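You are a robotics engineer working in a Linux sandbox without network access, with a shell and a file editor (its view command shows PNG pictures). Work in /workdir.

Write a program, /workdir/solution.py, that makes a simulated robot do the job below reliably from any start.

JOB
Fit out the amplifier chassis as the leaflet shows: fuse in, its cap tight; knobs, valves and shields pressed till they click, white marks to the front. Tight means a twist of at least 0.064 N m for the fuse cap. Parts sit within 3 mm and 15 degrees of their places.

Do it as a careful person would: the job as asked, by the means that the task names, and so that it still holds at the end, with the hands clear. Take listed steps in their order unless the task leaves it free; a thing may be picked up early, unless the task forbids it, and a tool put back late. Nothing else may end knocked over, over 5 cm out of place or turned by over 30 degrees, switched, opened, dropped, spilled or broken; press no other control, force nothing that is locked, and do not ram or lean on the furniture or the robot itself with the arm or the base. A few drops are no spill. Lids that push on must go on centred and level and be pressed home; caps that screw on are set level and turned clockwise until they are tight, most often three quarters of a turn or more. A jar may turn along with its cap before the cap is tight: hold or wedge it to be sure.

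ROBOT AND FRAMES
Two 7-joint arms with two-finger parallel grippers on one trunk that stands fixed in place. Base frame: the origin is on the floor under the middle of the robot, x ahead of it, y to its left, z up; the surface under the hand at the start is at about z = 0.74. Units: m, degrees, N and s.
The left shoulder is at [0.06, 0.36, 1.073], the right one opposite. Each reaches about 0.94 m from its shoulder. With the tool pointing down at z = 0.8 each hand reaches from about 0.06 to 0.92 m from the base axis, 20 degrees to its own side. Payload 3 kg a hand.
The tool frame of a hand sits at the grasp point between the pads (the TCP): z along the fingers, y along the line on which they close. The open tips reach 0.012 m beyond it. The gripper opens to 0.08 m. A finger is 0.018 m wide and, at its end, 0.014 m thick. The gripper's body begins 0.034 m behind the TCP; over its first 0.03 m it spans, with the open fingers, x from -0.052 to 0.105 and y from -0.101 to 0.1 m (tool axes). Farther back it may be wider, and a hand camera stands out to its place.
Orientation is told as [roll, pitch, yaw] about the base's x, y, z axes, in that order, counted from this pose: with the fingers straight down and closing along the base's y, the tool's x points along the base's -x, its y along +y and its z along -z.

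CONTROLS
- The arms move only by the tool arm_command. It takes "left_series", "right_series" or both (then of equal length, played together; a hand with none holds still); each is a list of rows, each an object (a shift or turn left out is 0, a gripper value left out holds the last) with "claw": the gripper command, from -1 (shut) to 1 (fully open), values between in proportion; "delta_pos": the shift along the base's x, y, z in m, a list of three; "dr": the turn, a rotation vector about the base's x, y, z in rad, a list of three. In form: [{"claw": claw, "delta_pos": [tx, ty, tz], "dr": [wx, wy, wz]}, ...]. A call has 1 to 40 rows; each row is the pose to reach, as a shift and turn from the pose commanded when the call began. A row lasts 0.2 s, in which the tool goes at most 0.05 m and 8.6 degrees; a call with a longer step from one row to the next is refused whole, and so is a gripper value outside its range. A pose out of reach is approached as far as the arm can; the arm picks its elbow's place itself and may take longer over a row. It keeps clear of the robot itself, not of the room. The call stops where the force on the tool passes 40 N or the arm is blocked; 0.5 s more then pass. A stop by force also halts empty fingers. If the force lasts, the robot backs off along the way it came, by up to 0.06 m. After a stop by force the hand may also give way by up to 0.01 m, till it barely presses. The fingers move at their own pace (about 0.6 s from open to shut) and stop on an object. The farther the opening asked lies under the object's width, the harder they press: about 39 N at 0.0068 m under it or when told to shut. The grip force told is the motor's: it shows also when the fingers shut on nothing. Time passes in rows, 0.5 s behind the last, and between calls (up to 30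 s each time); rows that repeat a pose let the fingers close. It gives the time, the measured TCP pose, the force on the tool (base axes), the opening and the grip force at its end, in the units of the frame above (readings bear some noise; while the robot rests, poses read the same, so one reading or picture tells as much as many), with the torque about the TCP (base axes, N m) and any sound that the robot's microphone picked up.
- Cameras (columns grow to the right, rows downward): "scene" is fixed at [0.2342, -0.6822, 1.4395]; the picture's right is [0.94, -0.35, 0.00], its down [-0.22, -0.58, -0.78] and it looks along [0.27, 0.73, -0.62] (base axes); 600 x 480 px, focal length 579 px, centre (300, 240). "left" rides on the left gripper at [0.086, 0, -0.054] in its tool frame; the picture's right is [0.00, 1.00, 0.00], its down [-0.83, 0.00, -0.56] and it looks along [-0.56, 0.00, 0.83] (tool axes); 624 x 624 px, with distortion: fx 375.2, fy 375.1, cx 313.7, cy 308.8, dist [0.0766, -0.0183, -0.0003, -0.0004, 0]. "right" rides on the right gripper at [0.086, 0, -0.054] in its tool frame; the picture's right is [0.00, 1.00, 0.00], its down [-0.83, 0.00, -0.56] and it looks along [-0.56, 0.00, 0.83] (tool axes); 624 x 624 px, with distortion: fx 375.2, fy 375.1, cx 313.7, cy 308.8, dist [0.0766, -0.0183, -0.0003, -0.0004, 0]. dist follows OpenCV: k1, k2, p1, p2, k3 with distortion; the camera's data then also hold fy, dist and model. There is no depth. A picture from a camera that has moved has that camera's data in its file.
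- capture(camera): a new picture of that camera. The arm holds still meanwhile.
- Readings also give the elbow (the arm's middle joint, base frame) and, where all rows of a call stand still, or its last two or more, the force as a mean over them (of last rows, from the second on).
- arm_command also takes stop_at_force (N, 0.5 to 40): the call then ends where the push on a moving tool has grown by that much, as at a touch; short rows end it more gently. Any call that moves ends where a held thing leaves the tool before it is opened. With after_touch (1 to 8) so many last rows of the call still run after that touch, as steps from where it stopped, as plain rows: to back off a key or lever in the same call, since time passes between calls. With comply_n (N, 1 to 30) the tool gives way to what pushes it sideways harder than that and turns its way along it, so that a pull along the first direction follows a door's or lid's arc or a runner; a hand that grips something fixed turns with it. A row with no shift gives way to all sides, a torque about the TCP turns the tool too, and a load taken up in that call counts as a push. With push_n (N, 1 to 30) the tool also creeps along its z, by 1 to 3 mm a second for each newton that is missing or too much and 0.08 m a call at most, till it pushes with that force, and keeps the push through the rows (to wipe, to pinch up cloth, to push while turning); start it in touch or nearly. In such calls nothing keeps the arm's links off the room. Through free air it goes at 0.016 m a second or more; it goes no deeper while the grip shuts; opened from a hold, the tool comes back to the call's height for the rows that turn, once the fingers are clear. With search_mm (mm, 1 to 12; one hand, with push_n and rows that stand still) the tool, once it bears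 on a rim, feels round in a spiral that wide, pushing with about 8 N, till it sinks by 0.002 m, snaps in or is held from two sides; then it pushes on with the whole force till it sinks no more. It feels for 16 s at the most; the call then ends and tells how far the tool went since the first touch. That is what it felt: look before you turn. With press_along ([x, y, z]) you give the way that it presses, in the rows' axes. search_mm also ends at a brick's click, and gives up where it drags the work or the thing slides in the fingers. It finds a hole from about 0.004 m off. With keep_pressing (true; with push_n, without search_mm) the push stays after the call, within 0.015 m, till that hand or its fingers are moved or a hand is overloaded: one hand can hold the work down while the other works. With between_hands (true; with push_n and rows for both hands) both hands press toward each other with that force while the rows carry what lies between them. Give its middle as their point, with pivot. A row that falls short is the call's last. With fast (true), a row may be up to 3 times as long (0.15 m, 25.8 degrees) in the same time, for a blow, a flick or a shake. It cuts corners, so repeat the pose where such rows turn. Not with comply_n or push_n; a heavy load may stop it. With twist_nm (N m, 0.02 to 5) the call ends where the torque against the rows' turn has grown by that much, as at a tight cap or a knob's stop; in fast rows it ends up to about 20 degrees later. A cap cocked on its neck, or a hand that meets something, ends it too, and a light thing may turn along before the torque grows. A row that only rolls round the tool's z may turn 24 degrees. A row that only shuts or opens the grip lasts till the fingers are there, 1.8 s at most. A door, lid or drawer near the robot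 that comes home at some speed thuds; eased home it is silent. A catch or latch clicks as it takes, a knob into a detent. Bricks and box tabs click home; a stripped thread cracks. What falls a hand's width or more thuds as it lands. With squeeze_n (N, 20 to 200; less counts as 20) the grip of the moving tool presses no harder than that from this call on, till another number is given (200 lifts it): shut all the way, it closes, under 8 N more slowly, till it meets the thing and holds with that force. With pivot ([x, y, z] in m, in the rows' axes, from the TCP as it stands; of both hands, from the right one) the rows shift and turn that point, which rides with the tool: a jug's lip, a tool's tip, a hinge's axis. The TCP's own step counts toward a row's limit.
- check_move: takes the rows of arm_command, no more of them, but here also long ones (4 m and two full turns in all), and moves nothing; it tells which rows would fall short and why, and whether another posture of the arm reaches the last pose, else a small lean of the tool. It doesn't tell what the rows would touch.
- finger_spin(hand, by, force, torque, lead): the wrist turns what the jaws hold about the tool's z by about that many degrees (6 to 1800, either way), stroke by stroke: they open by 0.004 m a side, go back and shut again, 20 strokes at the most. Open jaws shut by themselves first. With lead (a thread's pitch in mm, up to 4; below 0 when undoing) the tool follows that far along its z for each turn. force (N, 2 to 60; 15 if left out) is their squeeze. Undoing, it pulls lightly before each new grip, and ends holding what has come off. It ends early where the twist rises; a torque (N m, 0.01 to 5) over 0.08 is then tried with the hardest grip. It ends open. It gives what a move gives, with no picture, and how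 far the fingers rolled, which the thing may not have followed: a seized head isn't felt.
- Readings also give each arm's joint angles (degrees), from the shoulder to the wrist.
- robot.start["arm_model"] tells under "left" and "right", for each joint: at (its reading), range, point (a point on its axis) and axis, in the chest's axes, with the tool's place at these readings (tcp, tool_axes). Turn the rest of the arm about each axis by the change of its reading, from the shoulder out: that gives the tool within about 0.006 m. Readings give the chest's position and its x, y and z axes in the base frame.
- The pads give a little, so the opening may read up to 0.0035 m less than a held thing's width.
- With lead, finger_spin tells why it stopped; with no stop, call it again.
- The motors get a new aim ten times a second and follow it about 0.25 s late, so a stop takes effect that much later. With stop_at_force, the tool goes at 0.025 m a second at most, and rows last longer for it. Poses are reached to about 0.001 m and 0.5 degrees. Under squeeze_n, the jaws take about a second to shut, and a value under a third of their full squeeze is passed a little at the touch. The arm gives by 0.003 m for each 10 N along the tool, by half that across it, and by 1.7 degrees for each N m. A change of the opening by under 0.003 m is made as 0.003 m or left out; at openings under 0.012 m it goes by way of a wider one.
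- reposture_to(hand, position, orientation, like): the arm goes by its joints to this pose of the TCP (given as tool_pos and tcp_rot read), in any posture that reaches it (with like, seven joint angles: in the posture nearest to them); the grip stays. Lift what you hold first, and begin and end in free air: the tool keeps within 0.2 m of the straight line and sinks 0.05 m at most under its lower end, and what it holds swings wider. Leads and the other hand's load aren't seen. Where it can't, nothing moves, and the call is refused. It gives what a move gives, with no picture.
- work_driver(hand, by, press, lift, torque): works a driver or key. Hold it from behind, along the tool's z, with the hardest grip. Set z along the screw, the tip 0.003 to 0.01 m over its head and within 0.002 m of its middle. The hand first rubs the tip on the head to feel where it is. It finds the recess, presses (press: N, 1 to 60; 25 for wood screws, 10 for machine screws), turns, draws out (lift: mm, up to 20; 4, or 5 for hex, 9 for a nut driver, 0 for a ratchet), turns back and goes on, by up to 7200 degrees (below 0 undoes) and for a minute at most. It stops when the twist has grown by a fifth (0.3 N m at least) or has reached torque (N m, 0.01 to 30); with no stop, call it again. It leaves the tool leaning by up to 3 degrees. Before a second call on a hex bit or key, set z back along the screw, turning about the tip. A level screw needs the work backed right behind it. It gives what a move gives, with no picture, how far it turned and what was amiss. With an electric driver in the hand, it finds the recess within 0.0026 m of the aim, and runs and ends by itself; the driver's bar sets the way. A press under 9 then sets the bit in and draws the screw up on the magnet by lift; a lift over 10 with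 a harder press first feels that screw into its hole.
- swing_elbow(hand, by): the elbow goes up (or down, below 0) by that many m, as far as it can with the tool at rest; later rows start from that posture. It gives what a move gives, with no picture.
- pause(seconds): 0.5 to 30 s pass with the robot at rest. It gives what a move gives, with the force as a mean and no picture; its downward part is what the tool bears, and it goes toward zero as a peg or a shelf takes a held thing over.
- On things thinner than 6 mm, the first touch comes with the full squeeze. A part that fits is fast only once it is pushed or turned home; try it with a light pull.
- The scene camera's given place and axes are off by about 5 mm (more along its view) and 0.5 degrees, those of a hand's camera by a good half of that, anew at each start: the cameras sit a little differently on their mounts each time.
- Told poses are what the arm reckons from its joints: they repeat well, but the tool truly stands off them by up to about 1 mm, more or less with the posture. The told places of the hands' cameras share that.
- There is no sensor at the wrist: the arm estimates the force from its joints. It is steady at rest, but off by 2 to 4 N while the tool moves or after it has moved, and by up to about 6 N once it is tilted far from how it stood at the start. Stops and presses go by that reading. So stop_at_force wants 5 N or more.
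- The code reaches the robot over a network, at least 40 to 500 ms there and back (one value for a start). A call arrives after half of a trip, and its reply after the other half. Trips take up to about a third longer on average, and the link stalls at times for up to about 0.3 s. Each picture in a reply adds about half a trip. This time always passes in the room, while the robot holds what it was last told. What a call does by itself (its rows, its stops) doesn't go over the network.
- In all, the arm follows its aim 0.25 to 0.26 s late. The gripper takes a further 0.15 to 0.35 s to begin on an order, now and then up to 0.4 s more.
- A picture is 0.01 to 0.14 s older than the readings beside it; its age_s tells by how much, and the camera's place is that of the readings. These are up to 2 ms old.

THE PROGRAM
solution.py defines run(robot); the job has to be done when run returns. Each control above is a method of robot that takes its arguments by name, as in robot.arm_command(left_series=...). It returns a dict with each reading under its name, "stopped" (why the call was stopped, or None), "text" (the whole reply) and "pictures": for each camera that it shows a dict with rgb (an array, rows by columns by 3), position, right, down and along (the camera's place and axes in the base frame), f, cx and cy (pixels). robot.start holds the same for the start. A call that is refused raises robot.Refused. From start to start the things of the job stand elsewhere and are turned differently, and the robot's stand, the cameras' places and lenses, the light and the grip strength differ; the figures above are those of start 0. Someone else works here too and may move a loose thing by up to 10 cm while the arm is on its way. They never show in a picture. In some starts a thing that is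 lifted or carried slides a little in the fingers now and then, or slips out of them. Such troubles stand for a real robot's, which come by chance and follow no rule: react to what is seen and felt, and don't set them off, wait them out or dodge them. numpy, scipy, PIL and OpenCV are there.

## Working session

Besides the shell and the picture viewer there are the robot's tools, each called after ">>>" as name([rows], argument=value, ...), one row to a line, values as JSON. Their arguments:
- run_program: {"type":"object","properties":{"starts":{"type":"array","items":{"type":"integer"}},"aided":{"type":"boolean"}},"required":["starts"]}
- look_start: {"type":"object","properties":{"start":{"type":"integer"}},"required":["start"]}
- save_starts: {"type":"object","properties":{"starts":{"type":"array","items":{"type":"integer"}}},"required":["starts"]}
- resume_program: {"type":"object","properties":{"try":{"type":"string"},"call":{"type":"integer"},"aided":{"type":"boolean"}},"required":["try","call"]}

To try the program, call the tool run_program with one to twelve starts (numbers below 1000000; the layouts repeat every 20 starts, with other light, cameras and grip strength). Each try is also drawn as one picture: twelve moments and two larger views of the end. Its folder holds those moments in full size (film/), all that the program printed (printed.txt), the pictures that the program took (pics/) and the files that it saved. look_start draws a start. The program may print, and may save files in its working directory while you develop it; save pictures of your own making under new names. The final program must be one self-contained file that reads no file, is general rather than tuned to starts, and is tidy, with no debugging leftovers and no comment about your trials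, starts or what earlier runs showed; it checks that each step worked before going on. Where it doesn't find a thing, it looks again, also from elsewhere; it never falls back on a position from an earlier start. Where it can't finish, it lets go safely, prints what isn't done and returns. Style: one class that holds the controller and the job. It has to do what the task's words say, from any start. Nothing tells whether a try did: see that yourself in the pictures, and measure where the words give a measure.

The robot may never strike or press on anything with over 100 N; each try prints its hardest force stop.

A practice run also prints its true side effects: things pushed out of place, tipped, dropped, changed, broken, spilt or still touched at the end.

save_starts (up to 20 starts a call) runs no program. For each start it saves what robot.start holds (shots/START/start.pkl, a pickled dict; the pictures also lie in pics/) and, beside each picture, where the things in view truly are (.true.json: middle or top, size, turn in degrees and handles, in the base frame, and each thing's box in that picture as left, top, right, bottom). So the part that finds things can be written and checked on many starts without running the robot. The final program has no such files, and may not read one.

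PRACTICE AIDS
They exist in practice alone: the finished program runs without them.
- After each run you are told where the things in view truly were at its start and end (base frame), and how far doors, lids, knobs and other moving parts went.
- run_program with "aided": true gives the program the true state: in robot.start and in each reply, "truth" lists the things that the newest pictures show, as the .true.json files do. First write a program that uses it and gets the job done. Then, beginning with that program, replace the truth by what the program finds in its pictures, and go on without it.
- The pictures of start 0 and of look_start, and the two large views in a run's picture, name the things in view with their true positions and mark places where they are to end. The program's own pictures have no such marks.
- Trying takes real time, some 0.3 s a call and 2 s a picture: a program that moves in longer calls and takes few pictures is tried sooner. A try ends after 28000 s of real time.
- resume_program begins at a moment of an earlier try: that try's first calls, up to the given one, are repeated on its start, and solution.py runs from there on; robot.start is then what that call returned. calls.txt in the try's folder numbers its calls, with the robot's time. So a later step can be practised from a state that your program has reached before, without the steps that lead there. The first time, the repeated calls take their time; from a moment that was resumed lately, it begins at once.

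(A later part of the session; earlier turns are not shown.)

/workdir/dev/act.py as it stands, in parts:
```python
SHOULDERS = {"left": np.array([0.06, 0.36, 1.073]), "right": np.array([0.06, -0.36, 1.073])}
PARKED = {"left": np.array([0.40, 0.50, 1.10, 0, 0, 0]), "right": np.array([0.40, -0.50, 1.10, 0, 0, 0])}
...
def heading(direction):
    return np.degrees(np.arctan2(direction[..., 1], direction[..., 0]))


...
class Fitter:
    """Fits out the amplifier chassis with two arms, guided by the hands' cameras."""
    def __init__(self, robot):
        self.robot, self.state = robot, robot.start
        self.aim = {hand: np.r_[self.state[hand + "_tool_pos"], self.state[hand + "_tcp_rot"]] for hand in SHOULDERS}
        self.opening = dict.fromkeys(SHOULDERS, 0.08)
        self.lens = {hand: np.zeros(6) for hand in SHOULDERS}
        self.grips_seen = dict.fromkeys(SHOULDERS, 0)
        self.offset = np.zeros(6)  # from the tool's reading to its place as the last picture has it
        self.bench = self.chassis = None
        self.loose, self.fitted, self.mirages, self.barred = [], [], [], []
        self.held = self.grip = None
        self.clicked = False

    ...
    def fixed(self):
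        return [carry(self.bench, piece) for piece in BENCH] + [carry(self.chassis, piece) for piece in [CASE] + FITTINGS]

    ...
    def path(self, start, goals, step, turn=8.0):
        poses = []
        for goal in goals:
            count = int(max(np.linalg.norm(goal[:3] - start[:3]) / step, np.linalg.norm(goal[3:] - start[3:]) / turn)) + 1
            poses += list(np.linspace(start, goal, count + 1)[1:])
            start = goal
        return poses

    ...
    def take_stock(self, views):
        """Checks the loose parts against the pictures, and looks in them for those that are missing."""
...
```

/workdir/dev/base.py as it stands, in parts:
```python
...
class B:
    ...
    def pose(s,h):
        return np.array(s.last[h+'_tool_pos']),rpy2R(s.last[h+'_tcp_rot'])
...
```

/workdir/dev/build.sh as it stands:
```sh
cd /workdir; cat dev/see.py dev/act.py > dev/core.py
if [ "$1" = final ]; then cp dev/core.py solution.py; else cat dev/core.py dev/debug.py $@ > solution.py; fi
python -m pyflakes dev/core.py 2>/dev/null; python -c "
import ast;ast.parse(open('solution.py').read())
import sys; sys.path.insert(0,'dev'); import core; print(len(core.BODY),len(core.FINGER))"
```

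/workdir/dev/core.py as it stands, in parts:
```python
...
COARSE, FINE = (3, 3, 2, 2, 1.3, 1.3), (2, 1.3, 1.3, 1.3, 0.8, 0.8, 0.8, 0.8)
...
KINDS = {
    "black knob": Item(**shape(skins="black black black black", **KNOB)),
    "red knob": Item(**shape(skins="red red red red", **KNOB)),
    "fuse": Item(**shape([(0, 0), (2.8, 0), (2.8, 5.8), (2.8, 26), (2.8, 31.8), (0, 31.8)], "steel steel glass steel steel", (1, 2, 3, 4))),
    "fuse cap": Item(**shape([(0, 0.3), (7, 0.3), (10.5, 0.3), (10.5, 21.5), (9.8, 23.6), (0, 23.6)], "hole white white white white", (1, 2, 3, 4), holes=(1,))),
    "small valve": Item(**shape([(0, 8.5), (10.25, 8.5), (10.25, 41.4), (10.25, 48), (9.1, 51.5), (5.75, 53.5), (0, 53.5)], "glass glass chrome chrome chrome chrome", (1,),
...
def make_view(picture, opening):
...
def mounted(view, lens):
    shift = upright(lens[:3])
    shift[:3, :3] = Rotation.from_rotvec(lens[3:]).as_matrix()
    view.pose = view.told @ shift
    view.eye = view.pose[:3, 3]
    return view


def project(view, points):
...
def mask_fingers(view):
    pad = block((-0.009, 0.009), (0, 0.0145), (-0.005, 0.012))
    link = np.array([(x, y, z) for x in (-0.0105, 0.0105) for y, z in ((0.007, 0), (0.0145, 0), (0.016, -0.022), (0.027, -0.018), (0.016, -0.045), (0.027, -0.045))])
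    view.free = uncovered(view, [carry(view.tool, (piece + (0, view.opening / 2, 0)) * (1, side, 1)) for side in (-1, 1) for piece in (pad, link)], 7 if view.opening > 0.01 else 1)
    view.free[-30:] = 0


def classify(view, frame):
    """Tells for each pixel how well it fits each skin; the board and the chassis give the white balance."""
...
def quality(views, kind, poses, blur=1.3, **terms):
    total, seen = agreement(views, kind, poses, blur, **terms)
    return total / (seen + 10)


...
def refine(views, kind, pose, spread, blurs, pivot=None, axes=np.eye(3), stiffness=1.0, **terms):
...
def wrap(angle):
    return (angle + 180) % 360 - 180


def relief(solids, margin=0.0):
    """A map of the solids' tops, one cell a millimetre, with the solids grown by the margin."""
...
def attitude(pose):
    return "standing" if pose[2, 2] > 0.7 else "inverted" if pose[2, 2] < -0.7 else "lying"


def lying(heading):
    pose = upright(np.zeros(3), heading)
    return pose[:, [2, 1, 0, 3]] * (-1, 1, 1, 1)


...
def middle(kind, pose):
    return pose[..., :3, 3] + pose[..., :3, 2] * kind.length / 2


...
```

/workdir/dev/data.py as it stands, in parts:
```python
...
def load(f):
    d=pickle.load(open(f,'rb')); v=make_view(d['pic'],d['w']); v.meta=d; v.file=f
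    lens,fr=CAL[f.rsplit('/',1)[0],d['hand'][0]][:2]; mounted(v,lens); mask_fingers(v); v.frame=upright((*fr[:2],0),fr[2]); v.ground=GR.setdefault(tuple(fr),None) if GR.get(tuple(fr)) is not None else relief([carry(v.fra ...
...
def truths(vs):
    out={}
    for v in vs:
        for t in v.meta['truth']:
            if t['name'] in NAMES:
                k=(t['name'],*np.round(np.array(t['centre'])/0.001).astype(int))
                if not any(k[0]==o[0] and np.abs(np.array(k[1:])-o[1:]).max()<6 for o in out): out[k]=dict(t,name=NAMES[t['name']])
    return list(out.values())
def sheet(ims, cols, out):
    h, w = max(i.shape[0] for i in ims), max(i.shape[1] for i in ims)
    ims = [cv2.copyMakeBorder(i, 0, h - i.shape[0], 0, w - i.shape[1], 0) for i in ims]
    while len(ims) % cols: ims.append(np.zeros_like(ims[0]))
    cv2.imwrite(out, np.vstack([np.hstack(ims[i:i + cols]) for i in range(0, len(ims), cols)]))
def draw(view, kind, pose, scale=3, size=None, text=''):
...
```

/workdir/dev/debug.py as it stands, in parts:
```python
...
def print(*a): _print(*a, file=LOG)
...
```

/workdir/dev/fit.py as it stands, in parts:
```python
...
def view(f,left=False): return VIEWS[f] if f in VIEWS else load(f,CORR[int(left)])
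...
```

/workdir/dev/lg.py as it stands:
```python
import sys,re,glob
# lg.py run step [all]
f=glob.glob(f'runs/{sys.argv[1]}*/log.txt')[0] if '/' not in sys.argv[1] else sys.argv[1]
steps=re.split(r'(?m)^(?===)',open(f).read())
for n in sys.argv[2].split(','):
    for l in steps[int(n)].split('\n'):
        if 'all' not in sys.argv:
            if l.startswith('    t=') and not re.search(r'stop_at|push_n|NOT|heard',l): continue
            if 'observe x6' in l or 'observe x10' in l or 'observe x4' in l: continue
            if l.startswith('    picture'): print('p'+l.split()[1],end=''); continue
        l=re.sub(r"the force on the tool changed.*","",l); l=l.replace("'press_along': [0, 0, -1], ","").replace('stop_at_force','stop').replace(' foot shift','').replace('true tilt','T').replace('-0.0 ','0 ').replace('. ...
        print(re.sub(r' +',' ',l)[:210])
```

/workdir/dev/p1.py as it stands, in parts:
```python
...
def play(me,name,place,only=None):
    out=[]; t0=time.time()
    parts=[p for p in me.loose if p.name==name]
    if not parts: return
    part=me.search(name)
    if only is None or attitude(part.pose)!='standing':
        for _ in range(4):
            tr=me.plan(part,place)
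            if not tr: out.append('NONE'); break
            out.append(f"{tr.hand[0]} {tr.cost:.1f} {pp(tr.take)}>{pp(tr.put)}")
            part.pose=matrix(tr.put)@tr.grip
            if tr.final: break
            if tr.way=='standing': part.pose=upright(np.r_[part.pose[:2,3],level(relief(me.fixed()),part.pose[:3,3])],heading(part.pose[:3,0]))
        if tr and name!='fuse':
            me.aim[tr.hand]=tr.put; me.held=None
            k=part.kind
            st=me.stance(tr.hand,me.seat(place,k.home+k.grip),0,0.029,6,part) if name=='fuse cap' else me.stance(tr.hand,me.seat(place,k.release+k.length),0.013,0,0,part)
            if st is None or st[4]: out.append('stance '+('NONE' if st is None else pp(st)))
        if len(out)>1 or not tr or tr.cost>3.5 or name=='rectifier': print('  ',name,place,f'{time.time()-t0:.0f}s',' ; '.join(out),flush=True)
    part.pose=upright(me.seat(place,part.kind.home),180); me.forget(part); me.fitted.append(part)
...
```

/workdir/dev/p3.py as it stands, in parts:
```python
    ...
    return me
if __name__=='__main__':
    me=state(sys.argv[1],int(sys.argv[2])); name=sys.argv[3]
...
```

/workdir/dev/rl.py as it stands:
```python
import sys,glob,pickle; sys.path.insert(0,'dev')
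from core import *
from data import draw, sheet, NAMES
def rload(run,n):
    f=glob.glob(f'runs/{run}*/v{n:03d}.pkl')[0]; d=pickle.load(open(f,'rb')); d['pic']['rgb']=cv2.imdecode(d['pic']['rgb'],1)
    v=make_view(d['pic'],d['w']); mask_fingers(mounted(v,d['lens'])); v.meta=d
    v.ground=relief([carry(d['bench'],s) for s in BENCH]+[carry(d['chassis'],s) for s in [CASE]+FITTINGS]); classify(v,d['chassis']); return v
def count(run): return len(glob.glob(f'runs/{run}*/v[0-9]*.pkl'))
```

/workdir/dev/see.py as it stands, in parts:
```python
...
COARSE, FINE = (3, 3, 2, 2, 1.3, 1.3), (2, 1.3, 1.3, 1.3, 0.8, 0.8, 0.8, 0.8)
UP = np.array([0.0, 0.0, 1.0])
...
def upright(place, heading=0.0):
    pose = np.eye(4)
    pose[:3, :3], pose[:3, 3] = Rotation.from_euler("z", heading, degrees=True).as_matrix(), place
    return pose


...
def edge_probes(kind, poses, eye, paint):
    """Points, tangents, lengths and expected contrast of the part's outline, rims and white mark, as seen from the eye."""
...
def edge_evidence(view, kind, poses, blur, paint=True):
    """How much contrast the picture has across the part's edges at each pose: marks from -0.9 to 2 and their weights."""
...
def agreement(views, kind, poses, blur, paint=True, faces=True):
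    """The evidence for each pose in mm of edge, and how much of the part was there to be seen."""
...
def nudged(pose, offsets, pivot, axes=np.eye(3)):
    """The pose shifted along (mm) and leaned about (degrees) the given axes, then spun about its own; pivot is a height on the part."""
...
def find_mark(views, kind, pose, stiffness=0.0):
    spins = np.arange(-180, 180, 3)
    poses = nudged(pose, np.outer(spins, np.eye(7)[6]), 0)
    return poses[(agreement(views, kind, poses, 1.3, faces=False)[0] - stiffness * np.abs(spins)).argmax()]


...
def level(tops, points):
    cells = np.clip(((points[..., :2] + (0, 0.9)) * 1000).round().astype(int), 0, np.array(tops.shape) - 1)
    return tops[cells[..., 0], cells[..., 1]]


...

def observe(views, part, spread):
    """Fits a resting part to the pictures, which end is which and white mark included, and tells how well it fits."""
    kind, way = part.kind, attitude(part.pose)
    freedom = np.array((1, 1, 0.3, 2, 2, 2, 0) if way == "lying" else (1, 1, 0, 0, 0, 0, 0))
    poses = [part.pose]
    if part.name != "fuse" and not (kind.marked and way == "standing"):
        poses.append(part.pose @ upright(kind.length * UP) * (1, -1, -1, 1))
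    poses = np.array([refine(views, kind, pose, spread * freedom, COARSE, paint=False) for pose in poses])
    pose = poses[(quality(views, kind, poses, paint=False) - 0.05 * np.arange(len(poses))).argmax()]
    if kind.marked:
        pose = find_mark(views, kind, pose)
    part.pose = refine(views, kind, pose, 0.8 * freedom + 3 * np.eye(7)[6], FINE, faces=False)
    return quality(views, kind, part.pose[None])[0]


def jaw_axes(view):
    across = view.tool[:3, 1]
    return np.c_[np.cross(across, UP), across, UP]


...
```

```bash
cd /workdir && python dev/lg.py 029_start210 6 | grep -v twist | head -48 | cut -c1-210
```

```text
== fuse cap (-0.006, -0.075)
 plan 3.4s fuse cap rel [ -15.1 -367.2 750.1] tilt 91.1 mark 84 | err [-0. -0.7 0.1] T 90 mark -97 right cost 11.7 standing final False [576 -338.6 763.6 | 0 35 84.1] -> [411.6 -31 769.7 | 0 -56.1 0.0]
p39 observe x1 q 1.19 fuse cap rel [ -15.4 -367.3 749.9] tilt 93.4 mark -97 | err [-0.3 -0.8 -0.1] T 90 mark -97
p40 observe x1 q 1.15 fuse cap rel [ -15.4 -366.9 749.9] tilt 95.9 mark -97 | err [-0.3 -0.4 -0.1] T 90 mark -97
 observe x2 q 1.18 fuse cap rel [ -15.4 -367.1 750.1] tilt 94.5 mark -97 | err [-0.3 -0.7 0.1] T 90 mark -97
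 unreachable right [573.6 -356.8 758.4 | 0 45 -96.8] [416.3 -31 769.3 | 0 -49.5 0.0]
 unreachable right [573.6 -356.8 758.4 | 0 45 -96.8] [421.6 79 769.3 | 0 -49.5 0.0]
 unreachable right [573.6 -356.8 758.4 | 0 45 -96.8] [416.1 -131 769.3 | 0 -49.5 0.0]
 unreachable right [573.6 -356.8 758.4 | 0 45 -96.8] [421.8 189 769.3 | 0 -49.5 0.0]
 unreachable right [573.6 -356.8 758.2 | 0 50 -96.8] [446.9 134 769.3 | 0 -44.5 0.0]
 unreachable right [573.6 -356.8 758.2 | 0 50 -96.8] [451.4 -81.1 769.3 | 0 -44.5 0.0]
 unreachable right [573.6 -356.8 758.4 | 0 45 -96.8] [416.3 -31 769.3 | 0 -49.5 0.0]
 unreachable right [573.6 -356.8 758.4 | 0 45 -96.8] [421.6 79 769.3 | 0 -49.5 0.0]
 unreachable right [573.6 -356.8 758.4 | 0 45 -96.8] [416.1 -131 769.3 | 0 -49.5 0.0]
 unreachable right [573.6 -356.8 758.4 | 0 45 -96.8] [421.8 189 769.3 | 0 -49.5 0.0]
 unreachable right [573.6 -356.8 758.2 | 0 50 -96.8] [446.9 134 769.3 | 0 -44.5 0.0]
 unreachable right [573.6 -356.8 758.2 | 0 50 -96.8] [451.4 -81.1 769.3 | 0 -44.5 0.0]
 plan 54.8s fuse cap rel [ -15.4 -367.1 750.1] tilt 94.5 mark -97 | err [-0.3 -0.7 0.1] T 90 mark -97 right cost 0.9 lying final False [573.6 -356.8 754.8 | 0 0 83.2] -> [404.7 -31 764.9 | 0 4.5 0.0]
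p41 observe x1 q 1.03 fuse cap rel [ -15.4 -367.3 750.1] tilt 91.5 mark -97 | err [-0.2 -0.9 0.1] T 90 mark -97
p42 observe x1 q 0.97 fuse cap rel [ -15.2 -367.5 750.2] tilt 90.4 mark -97 | err [-0. -1.1 0.2] T 90 mark -97
 observe x2 q 1.01 fuse cap rel [ -15.3 -367.7 750.3] tilt 90.2 mark -97 | err [-0.1 -1.3 0.3] T 90 mark -97
 t=256.8 r n5 [574.2 -356.3 754.6 | 0 0 83.4] err [-0.3 0.5 0.2 | -0.2 0 -0.1] F [-1.8, 0.1, 2.4] Tz 0.13 w 0.0342 {'stop': 10} 
p43 took lens -0.21 lean 90.5 fuse cap rel [ -15. -366.7 750.4] tilt 90.3 mark -97 | err [ 0.1 -0.3 -0.6] T 89 mark -100
p44 track q 1.04 [0.03 0. 0. ] lean 90.5->90.5 spin 0 fuse cap rel [-177.6 -50.3 780. ] tilt 85.8 mark 180 | err [ 0.8 -0.7 -0. ] T 84 mark 164
 t=267 r n8 [404.7 -31 762.9 | 0 4.5 0.0] err [-0.1 1.1 1.2 | -0.1 0.1 0.0] F [-1.6, -0.7, 2.9] Tz 0.03 w 0.0194 {'stop': 5} ["stopped in row 8 (right hand): 
 plan 1.6s fuse cap rel [-176.9 -50.4 759.8] tilt 85.9 mark -180 | err [ 1.5 -1.9 0.8] T 90 mark -180 right cost 7.9 standing final False [404.3 -30.9 767.4 | 0 -45 0.0] -> [595.1 -275.7 770.5 | 0 40.9 -40.0]
p45 observe x1 q 1.15 fuse cap rel [-178.9 -49.4 760. ] tilt 86.5 mark -179 | err [-0.5 -0.8 1. ] T 90 mark -180
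p46 observe x1 q 1.14 fuse cap rel [-181.3 -49.4 759.6] tilt 88.1 mark -179 | err [-3. -0.8 0.6] T 90 mark -180
 observe x2 q 1.15 fuse cap rel [-178.1 -49.3 758.9] tilt 91 mark -179 | err [ 0.3 -0.8 -0.1] T 90 mark -180
 t=280.7 r n5 [401.5 -28.7 767.4 | 0 -45 0.5] err [0.1 -0.9 0.3 | 0.5 -0.2 -0.3] F [-1.0, 0.5, 3.5] Tz 0.21 w 0.0335 {'stop': 10} 
p47 took lens -0.05 lean 45.3 fuse cap rel [-179.8 -49.6 759.4] tilt 90.2 mark -179 | err [-1.5 -1.1 0.4] T 91 mark -176
p48 track q 1.65 [0.11 0. 0.1 ] lean 45.3->45.3 spin 0 fuse cap rel [ -1.6 -291.2 781.7] tilt 4.5 mark 134 | err [-0.4 0.2 2.7] T 6 mark 73
 t=291 r n8 [597.1 -277 767 | 0 45.3 -40.0] err [0.6 0 4.7 | 0.2 -0.4 0.0] F [-1.2, 1.5, 1.7] Tz -0.02 w 0.0194 {'stop': 5} ["stopped in row 8 (right hand): 
 plan 0.8s fuse cap rel [ 0.5 -291. 760.8] tilt 0 mark 135 | err [-0.3 0.4 -0.2] T 0 mark 74 right cost 4.1 standing final True [590.7 -271.6 770 | 0 -20 70.0] -> [584.3 -55.6 837 | 0 -20 0.0]
p49 observe x1 q 1.13 fuse cap rel [ 1.4 -291.8 760.8] tilt 0 mark 134 | err [ 0.6 -0.4 -0.2] T 0 mark 74
p50 observe x1 q 1.03 fuse cap rel [ 1.5 -291.9 760.8] tilt 0 mark 135 | err [ 0.7 -0.5 -0.2] T 0 mark 74
 observe x2 q 1.10 fuse cap rel [ 1.5 -291.8 760.8] tilt 0 mark 135 | err [ 0.7 -0.4 -0.2] T 0 mark 74
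 t=304.8 r n5 [591.6 -271.6 770 | 0 -20 70.0] err [-0.3 -0.7 0.1 | -0.1 0.3 -0.2] F [-1.0, 1.2, 2.2] Tz 0.01 w 0.0335 {'stop': 10} 
p51 took lens -0.05 lean -19.7 fuse cap rel [ 0.9 -292.6 761. ] tilt 0.5 mark 135 | err [ 0.1 -1.2 -0. ] T 0 mark 74
p52 track q 1.23 [ 0.3 0. -0.1] lean -19.7->-19.7 spin 0 fuse cap rel [ -7. -75.3 858.4] tilt 0.5 mark 66 | err [-0.6 -0.8 0.4] T 0 mark 4
 ticks 3 shift [ 0.15 -0.32] yaw -0.03 
 t=315.2 r n17 [584.9 -55 836.9 | 0 -19.7 0.0] err [-0.5 -0.4 0.4 | -0.3 0.1 0.1] F [-2.1, 3.0, 3.0] Tz 0.12 w 0.0202 {'stop': 6} ["stopped in row 17 (right hand): 
 entered True foot 816.4
p53 ticks 3 shift [0.38 0.31] yaw -0.07 
 seated True q 1.05 dz 0.4 fuse cap rel [ -6. -75. 828.2] tilt 0 mark 66 | err [ 0.8 -0.6 0.2] T 0 mark 2
p54 ticks 4 shift [-0.33 -0.17] yaw -0.07 
 seated True q 1.20 dz 0.9 fuse cap rel [ -6. -75. 825.7] tilt 0 mark 66 | err [ 0.5 -0.8 0.7] T 0 mark 4
```

```bash
cd /workdir && cat dev/v.py dev/data.py | head -70; grep -n "observe.*fuse cap" runs/029_start206/log.txt | cut -c1-200 | head -5
```

```text
from rl import *
# v.py RUN n,n,... [cols] : pictures with the known parts drawn
run=sys.argv[1]; ims=[]
for n in map(int,sys.argv[2].split(',')):
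    v=rload(run,n); d=v.meta; im=((v.rgb/255.)**0.8*255*(0.6+0.4*v.free[...,None])).astype(np.uint8).copy()
    L=[(d['held'],v.tool@d['grip'])] if d['grip'] is not None else d['loose']
    for name,pose in L:
        p,t,w,sg=edge_probes(KINDS[name],pose[None],v.eye,True)
        for q,ww in zip(project(v,p[0]),w[0]):
            if ww>1e-4 and np.abs(q).max()<2000: cv2.circle(im,tuple(q.astype(int)),1,(0,255,0),-1)
    im=im[::-1,::-1,::-1].copy(); cv2.putText(im,str(n),(5,20),0,0.7,(0,255,255),2); ims.append(im)
sc=float(sys.argv[4]) if len(sys.argv)>4 else 0.75
sheet([cv2.resize(i,None,fx=sc,fy=sc,interpolation=cv2.INTER_AREA) for i in ims],int(sys.argv[3]) if len(sys.argv)>3 else 3,'/tmp/v.png')
import sys,glob,pickle; sys.path.insert(0,'dev')
from see import *
np.set_printoptions(precision=2,suppress=True,linewidth=170)
NAMES={'black pointer knob':'black knob','red pointer knob':'red knob','long fuse':'fuse','fuse cap':'fuse cap','small valve':'small valve','valve shield':'shield','rectifier valve':'rectifier','power valve':'power valve'}
CAL={**{(r,h[0]):v for (r,h),v in pickle.load(open('dev/cal.pkl','rb')).items()},**pickle.load(open('dev/cal13.pkl','rb'))}
def load(f):
    d=pickle.load(open(f,'rb')); v=make_view(d['pic'],d['w']); v.meta=d; v.file=f
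    lens,fr=CAL[f.rsplit('/',1)[0],d['hand'][0]][:2]; mounted(v,lens); mask_fingers(v); v.frame=upright((*fr[:2],0),fr[2]); v.ground=GR.setdefault(tuple(fr),None) if GR.get(tuple(fr)) is not None else relief([carry(v.frame,s) for s in BENCH+[CASE]+FITTINGS]); GR[tuple(fr)]=v.ground; return v
GR={}
def truths(vs):
    out={}
    for v in vs:
        for t in v.meta['truth']:
            if t['name'] in NAMES:
                k=(t['name'],*np.round(np.array(t['centre'])/0.001).astype(int))
                if not any(k[0]==o[0] and np.abs(np.array(k[1:])-o[1:]).max()<6 for o in out): out[k]=dict(t,name=NAMES[t['name']])
    return list(out.values())
def sheet(ims, cols, out):
    h, w = max(i.shape[0] for i in ims), max(i.shape[1] for i in ims)
    ims = [cv2.copyMakeBorder(i, 0, h - i.shape[0], 0, w - i.shape[1], 0) for i in ims]
    while len(ims) % cols: ims.append(np.zeros_like(ims[0]))
    cv2.imwrite(out, np.vstack([np.hstack(ims[i:i + cols]) for i in range(0, len(ims), cols)]))
def draw(view, kind, pose, scale=3, size=None, text=''):
    p,t,w,sg=edge_probes(kind,pose[None],view.eye,True); px=project(view,p[0])
    c = (px.min(0) + px.max(0)) / 2
    if size is None: size = np.minimum(px.max(0) - px.min(0) + 24,400).astype(int)
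    o = (c - np.array(size) / 2)
    M = np.array([[scale, 0, -o[0] * scale], [0, scale, -o[1] * scale]], np.float32)
    im = cv2.warpAffine((view.rgb / 255.) ** 0.7 * 255 * (0.6 + 0.4 * view.free[..., None]), M, (int(size[0] * scale), int(size[1] * scale)), flags=cv2.INTER_CUBIC).clip(0, 255).astype(np.uint8)
    for p, ww, s in zip(px, w[0], sg[0]):
        if ww > 1e-4: cv2.circle(im, tuple(((p - o) * scale * 16).astype(int)), 16, (255, 0, 255) if s else (0, 255, 0), -1, cv2.LINE_AA, 4)
    im=im[::-1, ::-1, ::-1].copy(); cv2.putText(im,text,(3,12),0,0.4,(0,255,255),1); return im
def tpose(t): return upright((*t['centre'][:2],t['foot_top_z'][0]),t['yaw']-90)
36:   observe x10 q 0.81 fuse cap rel [ -11.  -378.3  748.6] tilt 84.5 mark 0 | err [ 0.4 -3.8 -1.4] true tilt 88 mark -75
```

```bash
cd /workdir && cat > dev/cr.py <<'E'
from rl import *
# cr.py RUN n,n x,y,z(base) [half px] : crops round a point
run=sys.argv[1]; P=np.array(eval(sys.argv[3])); h=int(sys.argv[4]) if len(sys.argv)>4 else 45; ims=[]
for n in map(int,sys.argv[2].split(',')):
    v=rload(run,n); c=project(v,P[None])[0]
    if (np.abs(c-312)>330).any(): continue
    s=130/h; M=np.array([[s,0,-(c[0]-h)*s],[0,s,-(c[1]-h)*s]],np.float32)
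    im=cv2.warpAffine((v.rgb/255.)**0.8*255,M,(260,260),flags=cv2.INTER_CUBIC).clip(0,255).astype(np.uint8)[::-1,::-1,::-1].copy(); cv2.putText(im,str(n),(5,20),0,0.7,(0,255,255),2); ims.append(im)
sheet(ims,min(len(ims),4),'/tmp/v.png')
E
python dev/cr.py 029_start206 0,1,2,3,4,5,6,7,8,9 0.579,-0.355,0.75
```

```text
(no output)
```

View /tmp/v.png

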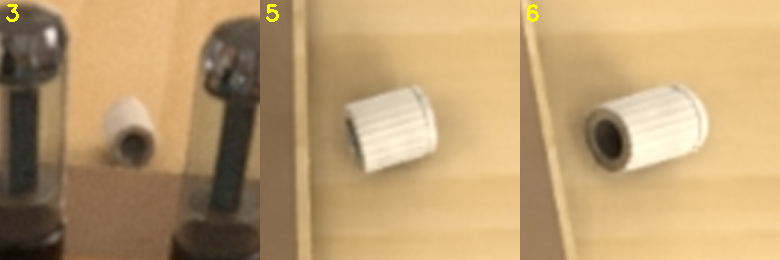

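```bash
cd /workdir && cat > dev/s1.py <<'E'
from rl import *
import time
cv2.setNumThreads(1)
class R:
    start={h+k:v for h in SHOULDERS for k,v in (("_tool_pos",PARKED[h][:3]),("_tcp_rot",np.zeros(3)))}
def survey(run):
    log=open(glob.glob(f'runs/{run}*/log.txt')[0]).read(); n=log[:log.index('  stock ')].count('picture ')
    metas=[pickle.load(open(f,'rb')) for f in sorted(glob.glob(f'runs/{run}*/v[0-9]*.pkl'))[n-10:n+40]]
    me=Fitter(R); me.chassis=me.bench=metas[10]['bench']; views=[]
    for d in metas[:10]:
        d['pic']['rgb']=cv2.imdecode(d['pic']['rgb'],1); lens=next((m['lens'] for m in metas[10:] if m['hand']==d['hand']),None)
        if lens is None: lens=next(m['lens'] for m in map(lambda f:pickle.load(open(f,'rb')),sorted(glob.glob(f'runs/{run}*/v[0-9]*.pkl'))[n+40:]) if m['hand']==d['hand'])
        v=make_view(d['pic'],d['w']); mask_fingers(mounted(v,lens)); v.meta=d; v.ground=relief(me.fixed()); classify(v,me.chassis); views.append(v)
    return me,views
if __name__=='__main__':
  from data import truths
  for run in sys.argv[1:]:
    me,views=survey(run); t0=time.time(); me.take_stock(views); T=truths(views); out=[]
    for p in me.loose:
        c=middle(p.kind,p.pose); t=min([t for t in T if t['name']==p.name],key=lambda t:np.linalg.norm(c-t['centre'])); e=(c-t['centre'])*1000
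        if t['tilt']>45 or attitude(p.pose)!='standing' or np.abs(e).max()>3: out.append(f"{p.name} {attitude(p.pose)} e{e.round(1)} dh {wrap(heading(p.pose[:3,2])-t['yaw']+90):.0f} tilt {np.degrees(np.arccos(p.pose[2,2])):.0f}")
    print(run,len(me.loose),f'{time.time()-t0:.0f}s','; '.join(out),flush=True)
E
(python dev/s1.py 029_start206 029_start210 029_start208 029_start201 > /tmp/a.txt 2>&1 &  python dev/s1.py 028_start183 028_start187 028_start191 028_start182 028_start189 027_start160 026_start176 > /tmp/b.txt 2>&1; wait); cat /tmp/a.txt /tmp/b.txt | cut -c1-220
```

```text
029_start206 15 18s shield lying e[ 0.4  1.9 -0.4] dh 122 tilt 88; fuse cap lying e[ 0.4 -3.8 -1.4] dh 75 tilt 85
029_start210 15 15s fuse cap lying e[-0.  -1.3  0.4] dh 1 tilt 91
029_start208 15 18s shield lying e[ 0.  -0.7 -1.8] dh -95 tilt 92
029_start201 15 17s shield lying e[-0.1 -0.1  0.5] dh 98 tilt 90
028_start183 15 15s fuse cap lying e[-0.7 -1.4  0.5] dh 180 tilt 87
028_start187 15 18s fuse cap lying e[-0.3 -1.2 -0.7] dh 180 tilt 97
028_start191 15 16s fuse cap lying e[-0.7 -0.7  0.3] dh -0 tilt 87; shield lying e[-0.5 -0.3 -0.9] dh 115 tilt 89
028_start182 15 16s shield lying e[-0.  -0.9 -0.2] dh 108 tilt 89
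028_start189 15 17s shield lying e[ 0.4  1.2 -2. ] dh 99 tilt 86
Traceback (most recent call last):
  File "/workdir/dev/s1.py", line 18, in <module>
    me,views=survey(run); t0=time.time(); me.take_stock(views); T=truths(views); out=[]
             ~~~~~~^^^^^
  File "/workdir/dev/s1.py", line 7, in survey
    log=open(glob.glob(f'runs/{run}*/log.txt')[0]).read(); n=log[:log.index('  stock ')].count('picture ')
             ~~~~~~~~~~~~~~~~~~~~~~~~~~~~~~~~~^^^
IndexError: list index out of range
```

```bash
cd /workdir && cat > dev/s2.py <<'E'
from s1 import *
from data import truths
ims=[]
for run in sys.argv[1:]:
    me,views=survey(run); k=KINDS['fuse cap']; t=[t for t in truths(views) if t['name']=='fuse cap'][0]; out=[]
    for dh in range(0,360,45):
        p=lying(t['yaw']-90+dh); p[:3,3]=np.array(t['centre'])-p[:3,2]*k.length/2
        p=refine(views,k,p,np.array((1,1,0.3,2,2,2,0))*2,COARSE,paint=False)
        out.append(f"{dh}>{wrap(heading(p[:3,2])-t['yaw']+90):.0f}:{quality(views,k,p[None],paint=False)[0]:.2f}/{quality(views,k,p[None],paint=False,faces=False)[0]:.2f}")
        if dh==0:
            for v in views:
                if (np.abs(project(v,p[None,:3,3])-312)<290).all(): ims.append(draw(v,k,p,3,(70,70),run[-3:]))
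    print(run,' '.join(out))
sheet(ims,6,'/tmp/v.png')
E
python dev/s2.py 029_start206 029_start210 028_start183 028_start187 028_start191
```

```text
029_start206 0>-1:1.13/1.49 45>5:1.07/1.42 90>89:0.82/1.03 135>149:0.83/1.11 180>177:1.13/1.58 225>-161:0.84/1.13 270>-92:0.82/1.03 315>-18:0.95/1.24
029_start210 0>1:1.05/1.31 45>6:1.02/1.26 90>84:0.73/0.90 135>163:0.82/1.05 180>-179:1.08/1.48 225>-174:1.05/1.44 270>-96:0.75/0.96 315>-12:0.87/1.10
028_start183 0>-1:1.14/1.60 45>13:0.97/1.33 90>86:0.83/1.01 135>174:1.04/1.35 180>180:1.14/1.47 225>-164:0.94/1.22 270>-91:0.85/1.07 315>-12:0.96/1.30
028_start187 0>1:0.88/1.10 45>17:0.72/0.84 90>93:0.74/0.83 135>127:0.58/0.62 180>-180:0.92/1.26 225>-164:0.76/0.93 270>-86:0.66/0.72 315>-19:0.67/0.73
028_start191 0>1:0.93/1.11 45>42:0.56/0.58 90>89:0.72/0.84 135>163:0.77/0.95 180>177:0.97/1.27 225>-136:0.58/0.59 270>-91:0.70/0.79 315>-9:0.80/0.95
```

View /tmp/v.png

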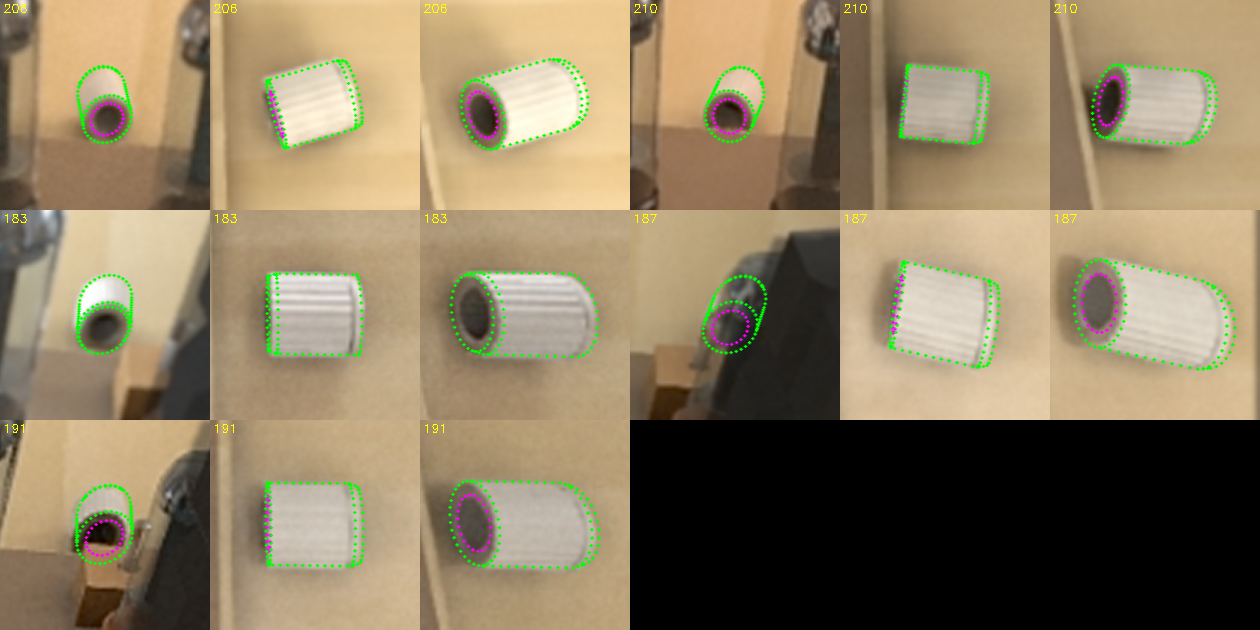

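```bash
cd /workdir && python - <<'E'
s=open('dev/see.py').read()
a=s.index("def observe("); b=s.index("def jaw_axes(")
s=s[:a]+'''def hole_evidence(view, kind, poses):
    marks, weights = edge_evidence(view, kind, poses, 1.3, False)
    return 1000 * (marks * weights * (edge_probes(kind, poses, view.eye, False)[3] != 0)).sum(1)


def observe(views, part, spread):
    """Fits a resting part to the pictures, which end is which and white mark included, and tells how well it fits."""
    kind, way = part.kind, attitude(part.pose)
    freedom = np.array((1, 1, 0.3, 2, 2, 2, 0) if way == "lying" else (1, 1, 0, 0, 0, 0, 0))
    turns = (0, -40, 40, 90) if way == "lying" and kind.length < 3 * kind.radius else (0,)
    poses = nudged(part.pose, np.outer(turns, np.eye(7)[5]), kind.length / 2)
    poses = np.array([refine(views, kind, pose, spread * freedom, COARSE, paint=False) for pose in poses])
    pose = poses[(quality(views, kind, poses, paint=False) - 0.05 * (np.array(turns) != 0)).argmax()]
    if part.name != "fuse" and not (kind.marked and way == "standing"):
        poses = np.array([pose, refine(views, kind, pose @ upright(kind.length * UP) * (1, -1, -1, 1), spread * freedom, COARSE, paint=False)])
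        pose = poses[(quality(views, kind, poses, paint=False) + 0.01 * sum(hole_evidence(view, kind, poses) for view in views) - (0, 0.05)).argmax()]
    if way == "lying":
        pose[2, 3] += max(level(views[0].ground, middle(kind, pose)) + kind.radius - middle(kind, pose)[2], 0)
    if kind.marked:
        pose = find_mark(views, kind, pose)
    part.pose = refine(views, kind, pose, 0.8 * freedom + 3 * np.eye(7)[6], FINE, faces=False)
    return quality(views, kind, part.pose[None])[0]


'''+s[b:]
open('dev/see.py','w').write(s)
E
sh dev/build.sh; cat >> dev/s1.py <<'E'
    for p in me.loose:
        if attitude(p.pose)!='standing':
            v=max(views,key=lambda v:agreement([v],p.kind,p.pose[None],1.3)[1][0]); cv2.imwrite(f'/tmp/s1_{run}_{p.name[:2]}.png',draw(v,p.kind,p.pose,1.6,(130,130),run[-3:]))
E
rm -f /tmp/s1_*; ls runs | sed -n '12,40p' | tr '\n' ' '; (python dev/s1.py 029_start206 029_start210 029_start208 029_start201 > /tmp/a.txt 2>&1 &  python dev/s1.py 028_start183 028_start187 028_start191 028_start182 028_start189 > /tmp/b.txt 2>&1; wait); cat /tmp/a.txt /tmp/b.txt | cut -c1-220; python -c "
import sys,glob;sys.path.insert(0,'dev')
from data import *
sheet([cv2.imread(f) for f in sorted(glob.glob('/tmp/s1_*'))],6,'/tmp/v.png')"
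```

```text
1125 168
012_start102 012_start103 012_start104 012_start109 012_start116 013_start120 013_start126 013_start129 013_start133 013_start136 013_start137 013_start138 013_start139 014_start144 015_start144 016_start144 017_start144 018_start144 019_start144 020_start144 021_start144 022_start144 023_start144 024_start160 024_start176 025_start176 026_start176 027_start160 028_start182 029_start206 15 17s shield lying e[ 0.4  1.9 -0.4] dh 122 tilt 88; fuse cap lying e[ 1.3 -1.9  0.1] dh -1 tilt 83
029_start210 15 15s fuse cap lying e[-0.  -1.3  0.4] dh 1 tilt 91
029_start208 15 15s shield lying e[ 0.2 -0.9 -0.7] dh 84 tilt 86
029_start201 15 15s shield lying e[-0.1 -0.1  0.5] dh 98 tilt 90
028_start183 15 15s fuse cap lying e[-0.7 -1.4  0.6] dh 180 tilt 87
028_start187 15 16s fuse cap lying e[-0.5 -1.   0.6] dh 0 tilt 85
028_start191 15 15s fuse cap lying e[-0.8 -0.6  0.4] dh -0 tilt 87; shield lying e[-0.5 -0.3 -0.9] dh 115 tilt 89
028_start182 15 14s shield lying e[-0.  -0.9 -0.2] dh 108 tilt 89
028_start189 15 14s shield lying e[ 0.4  1.2 -1.3] dh 99 tilt 86
```

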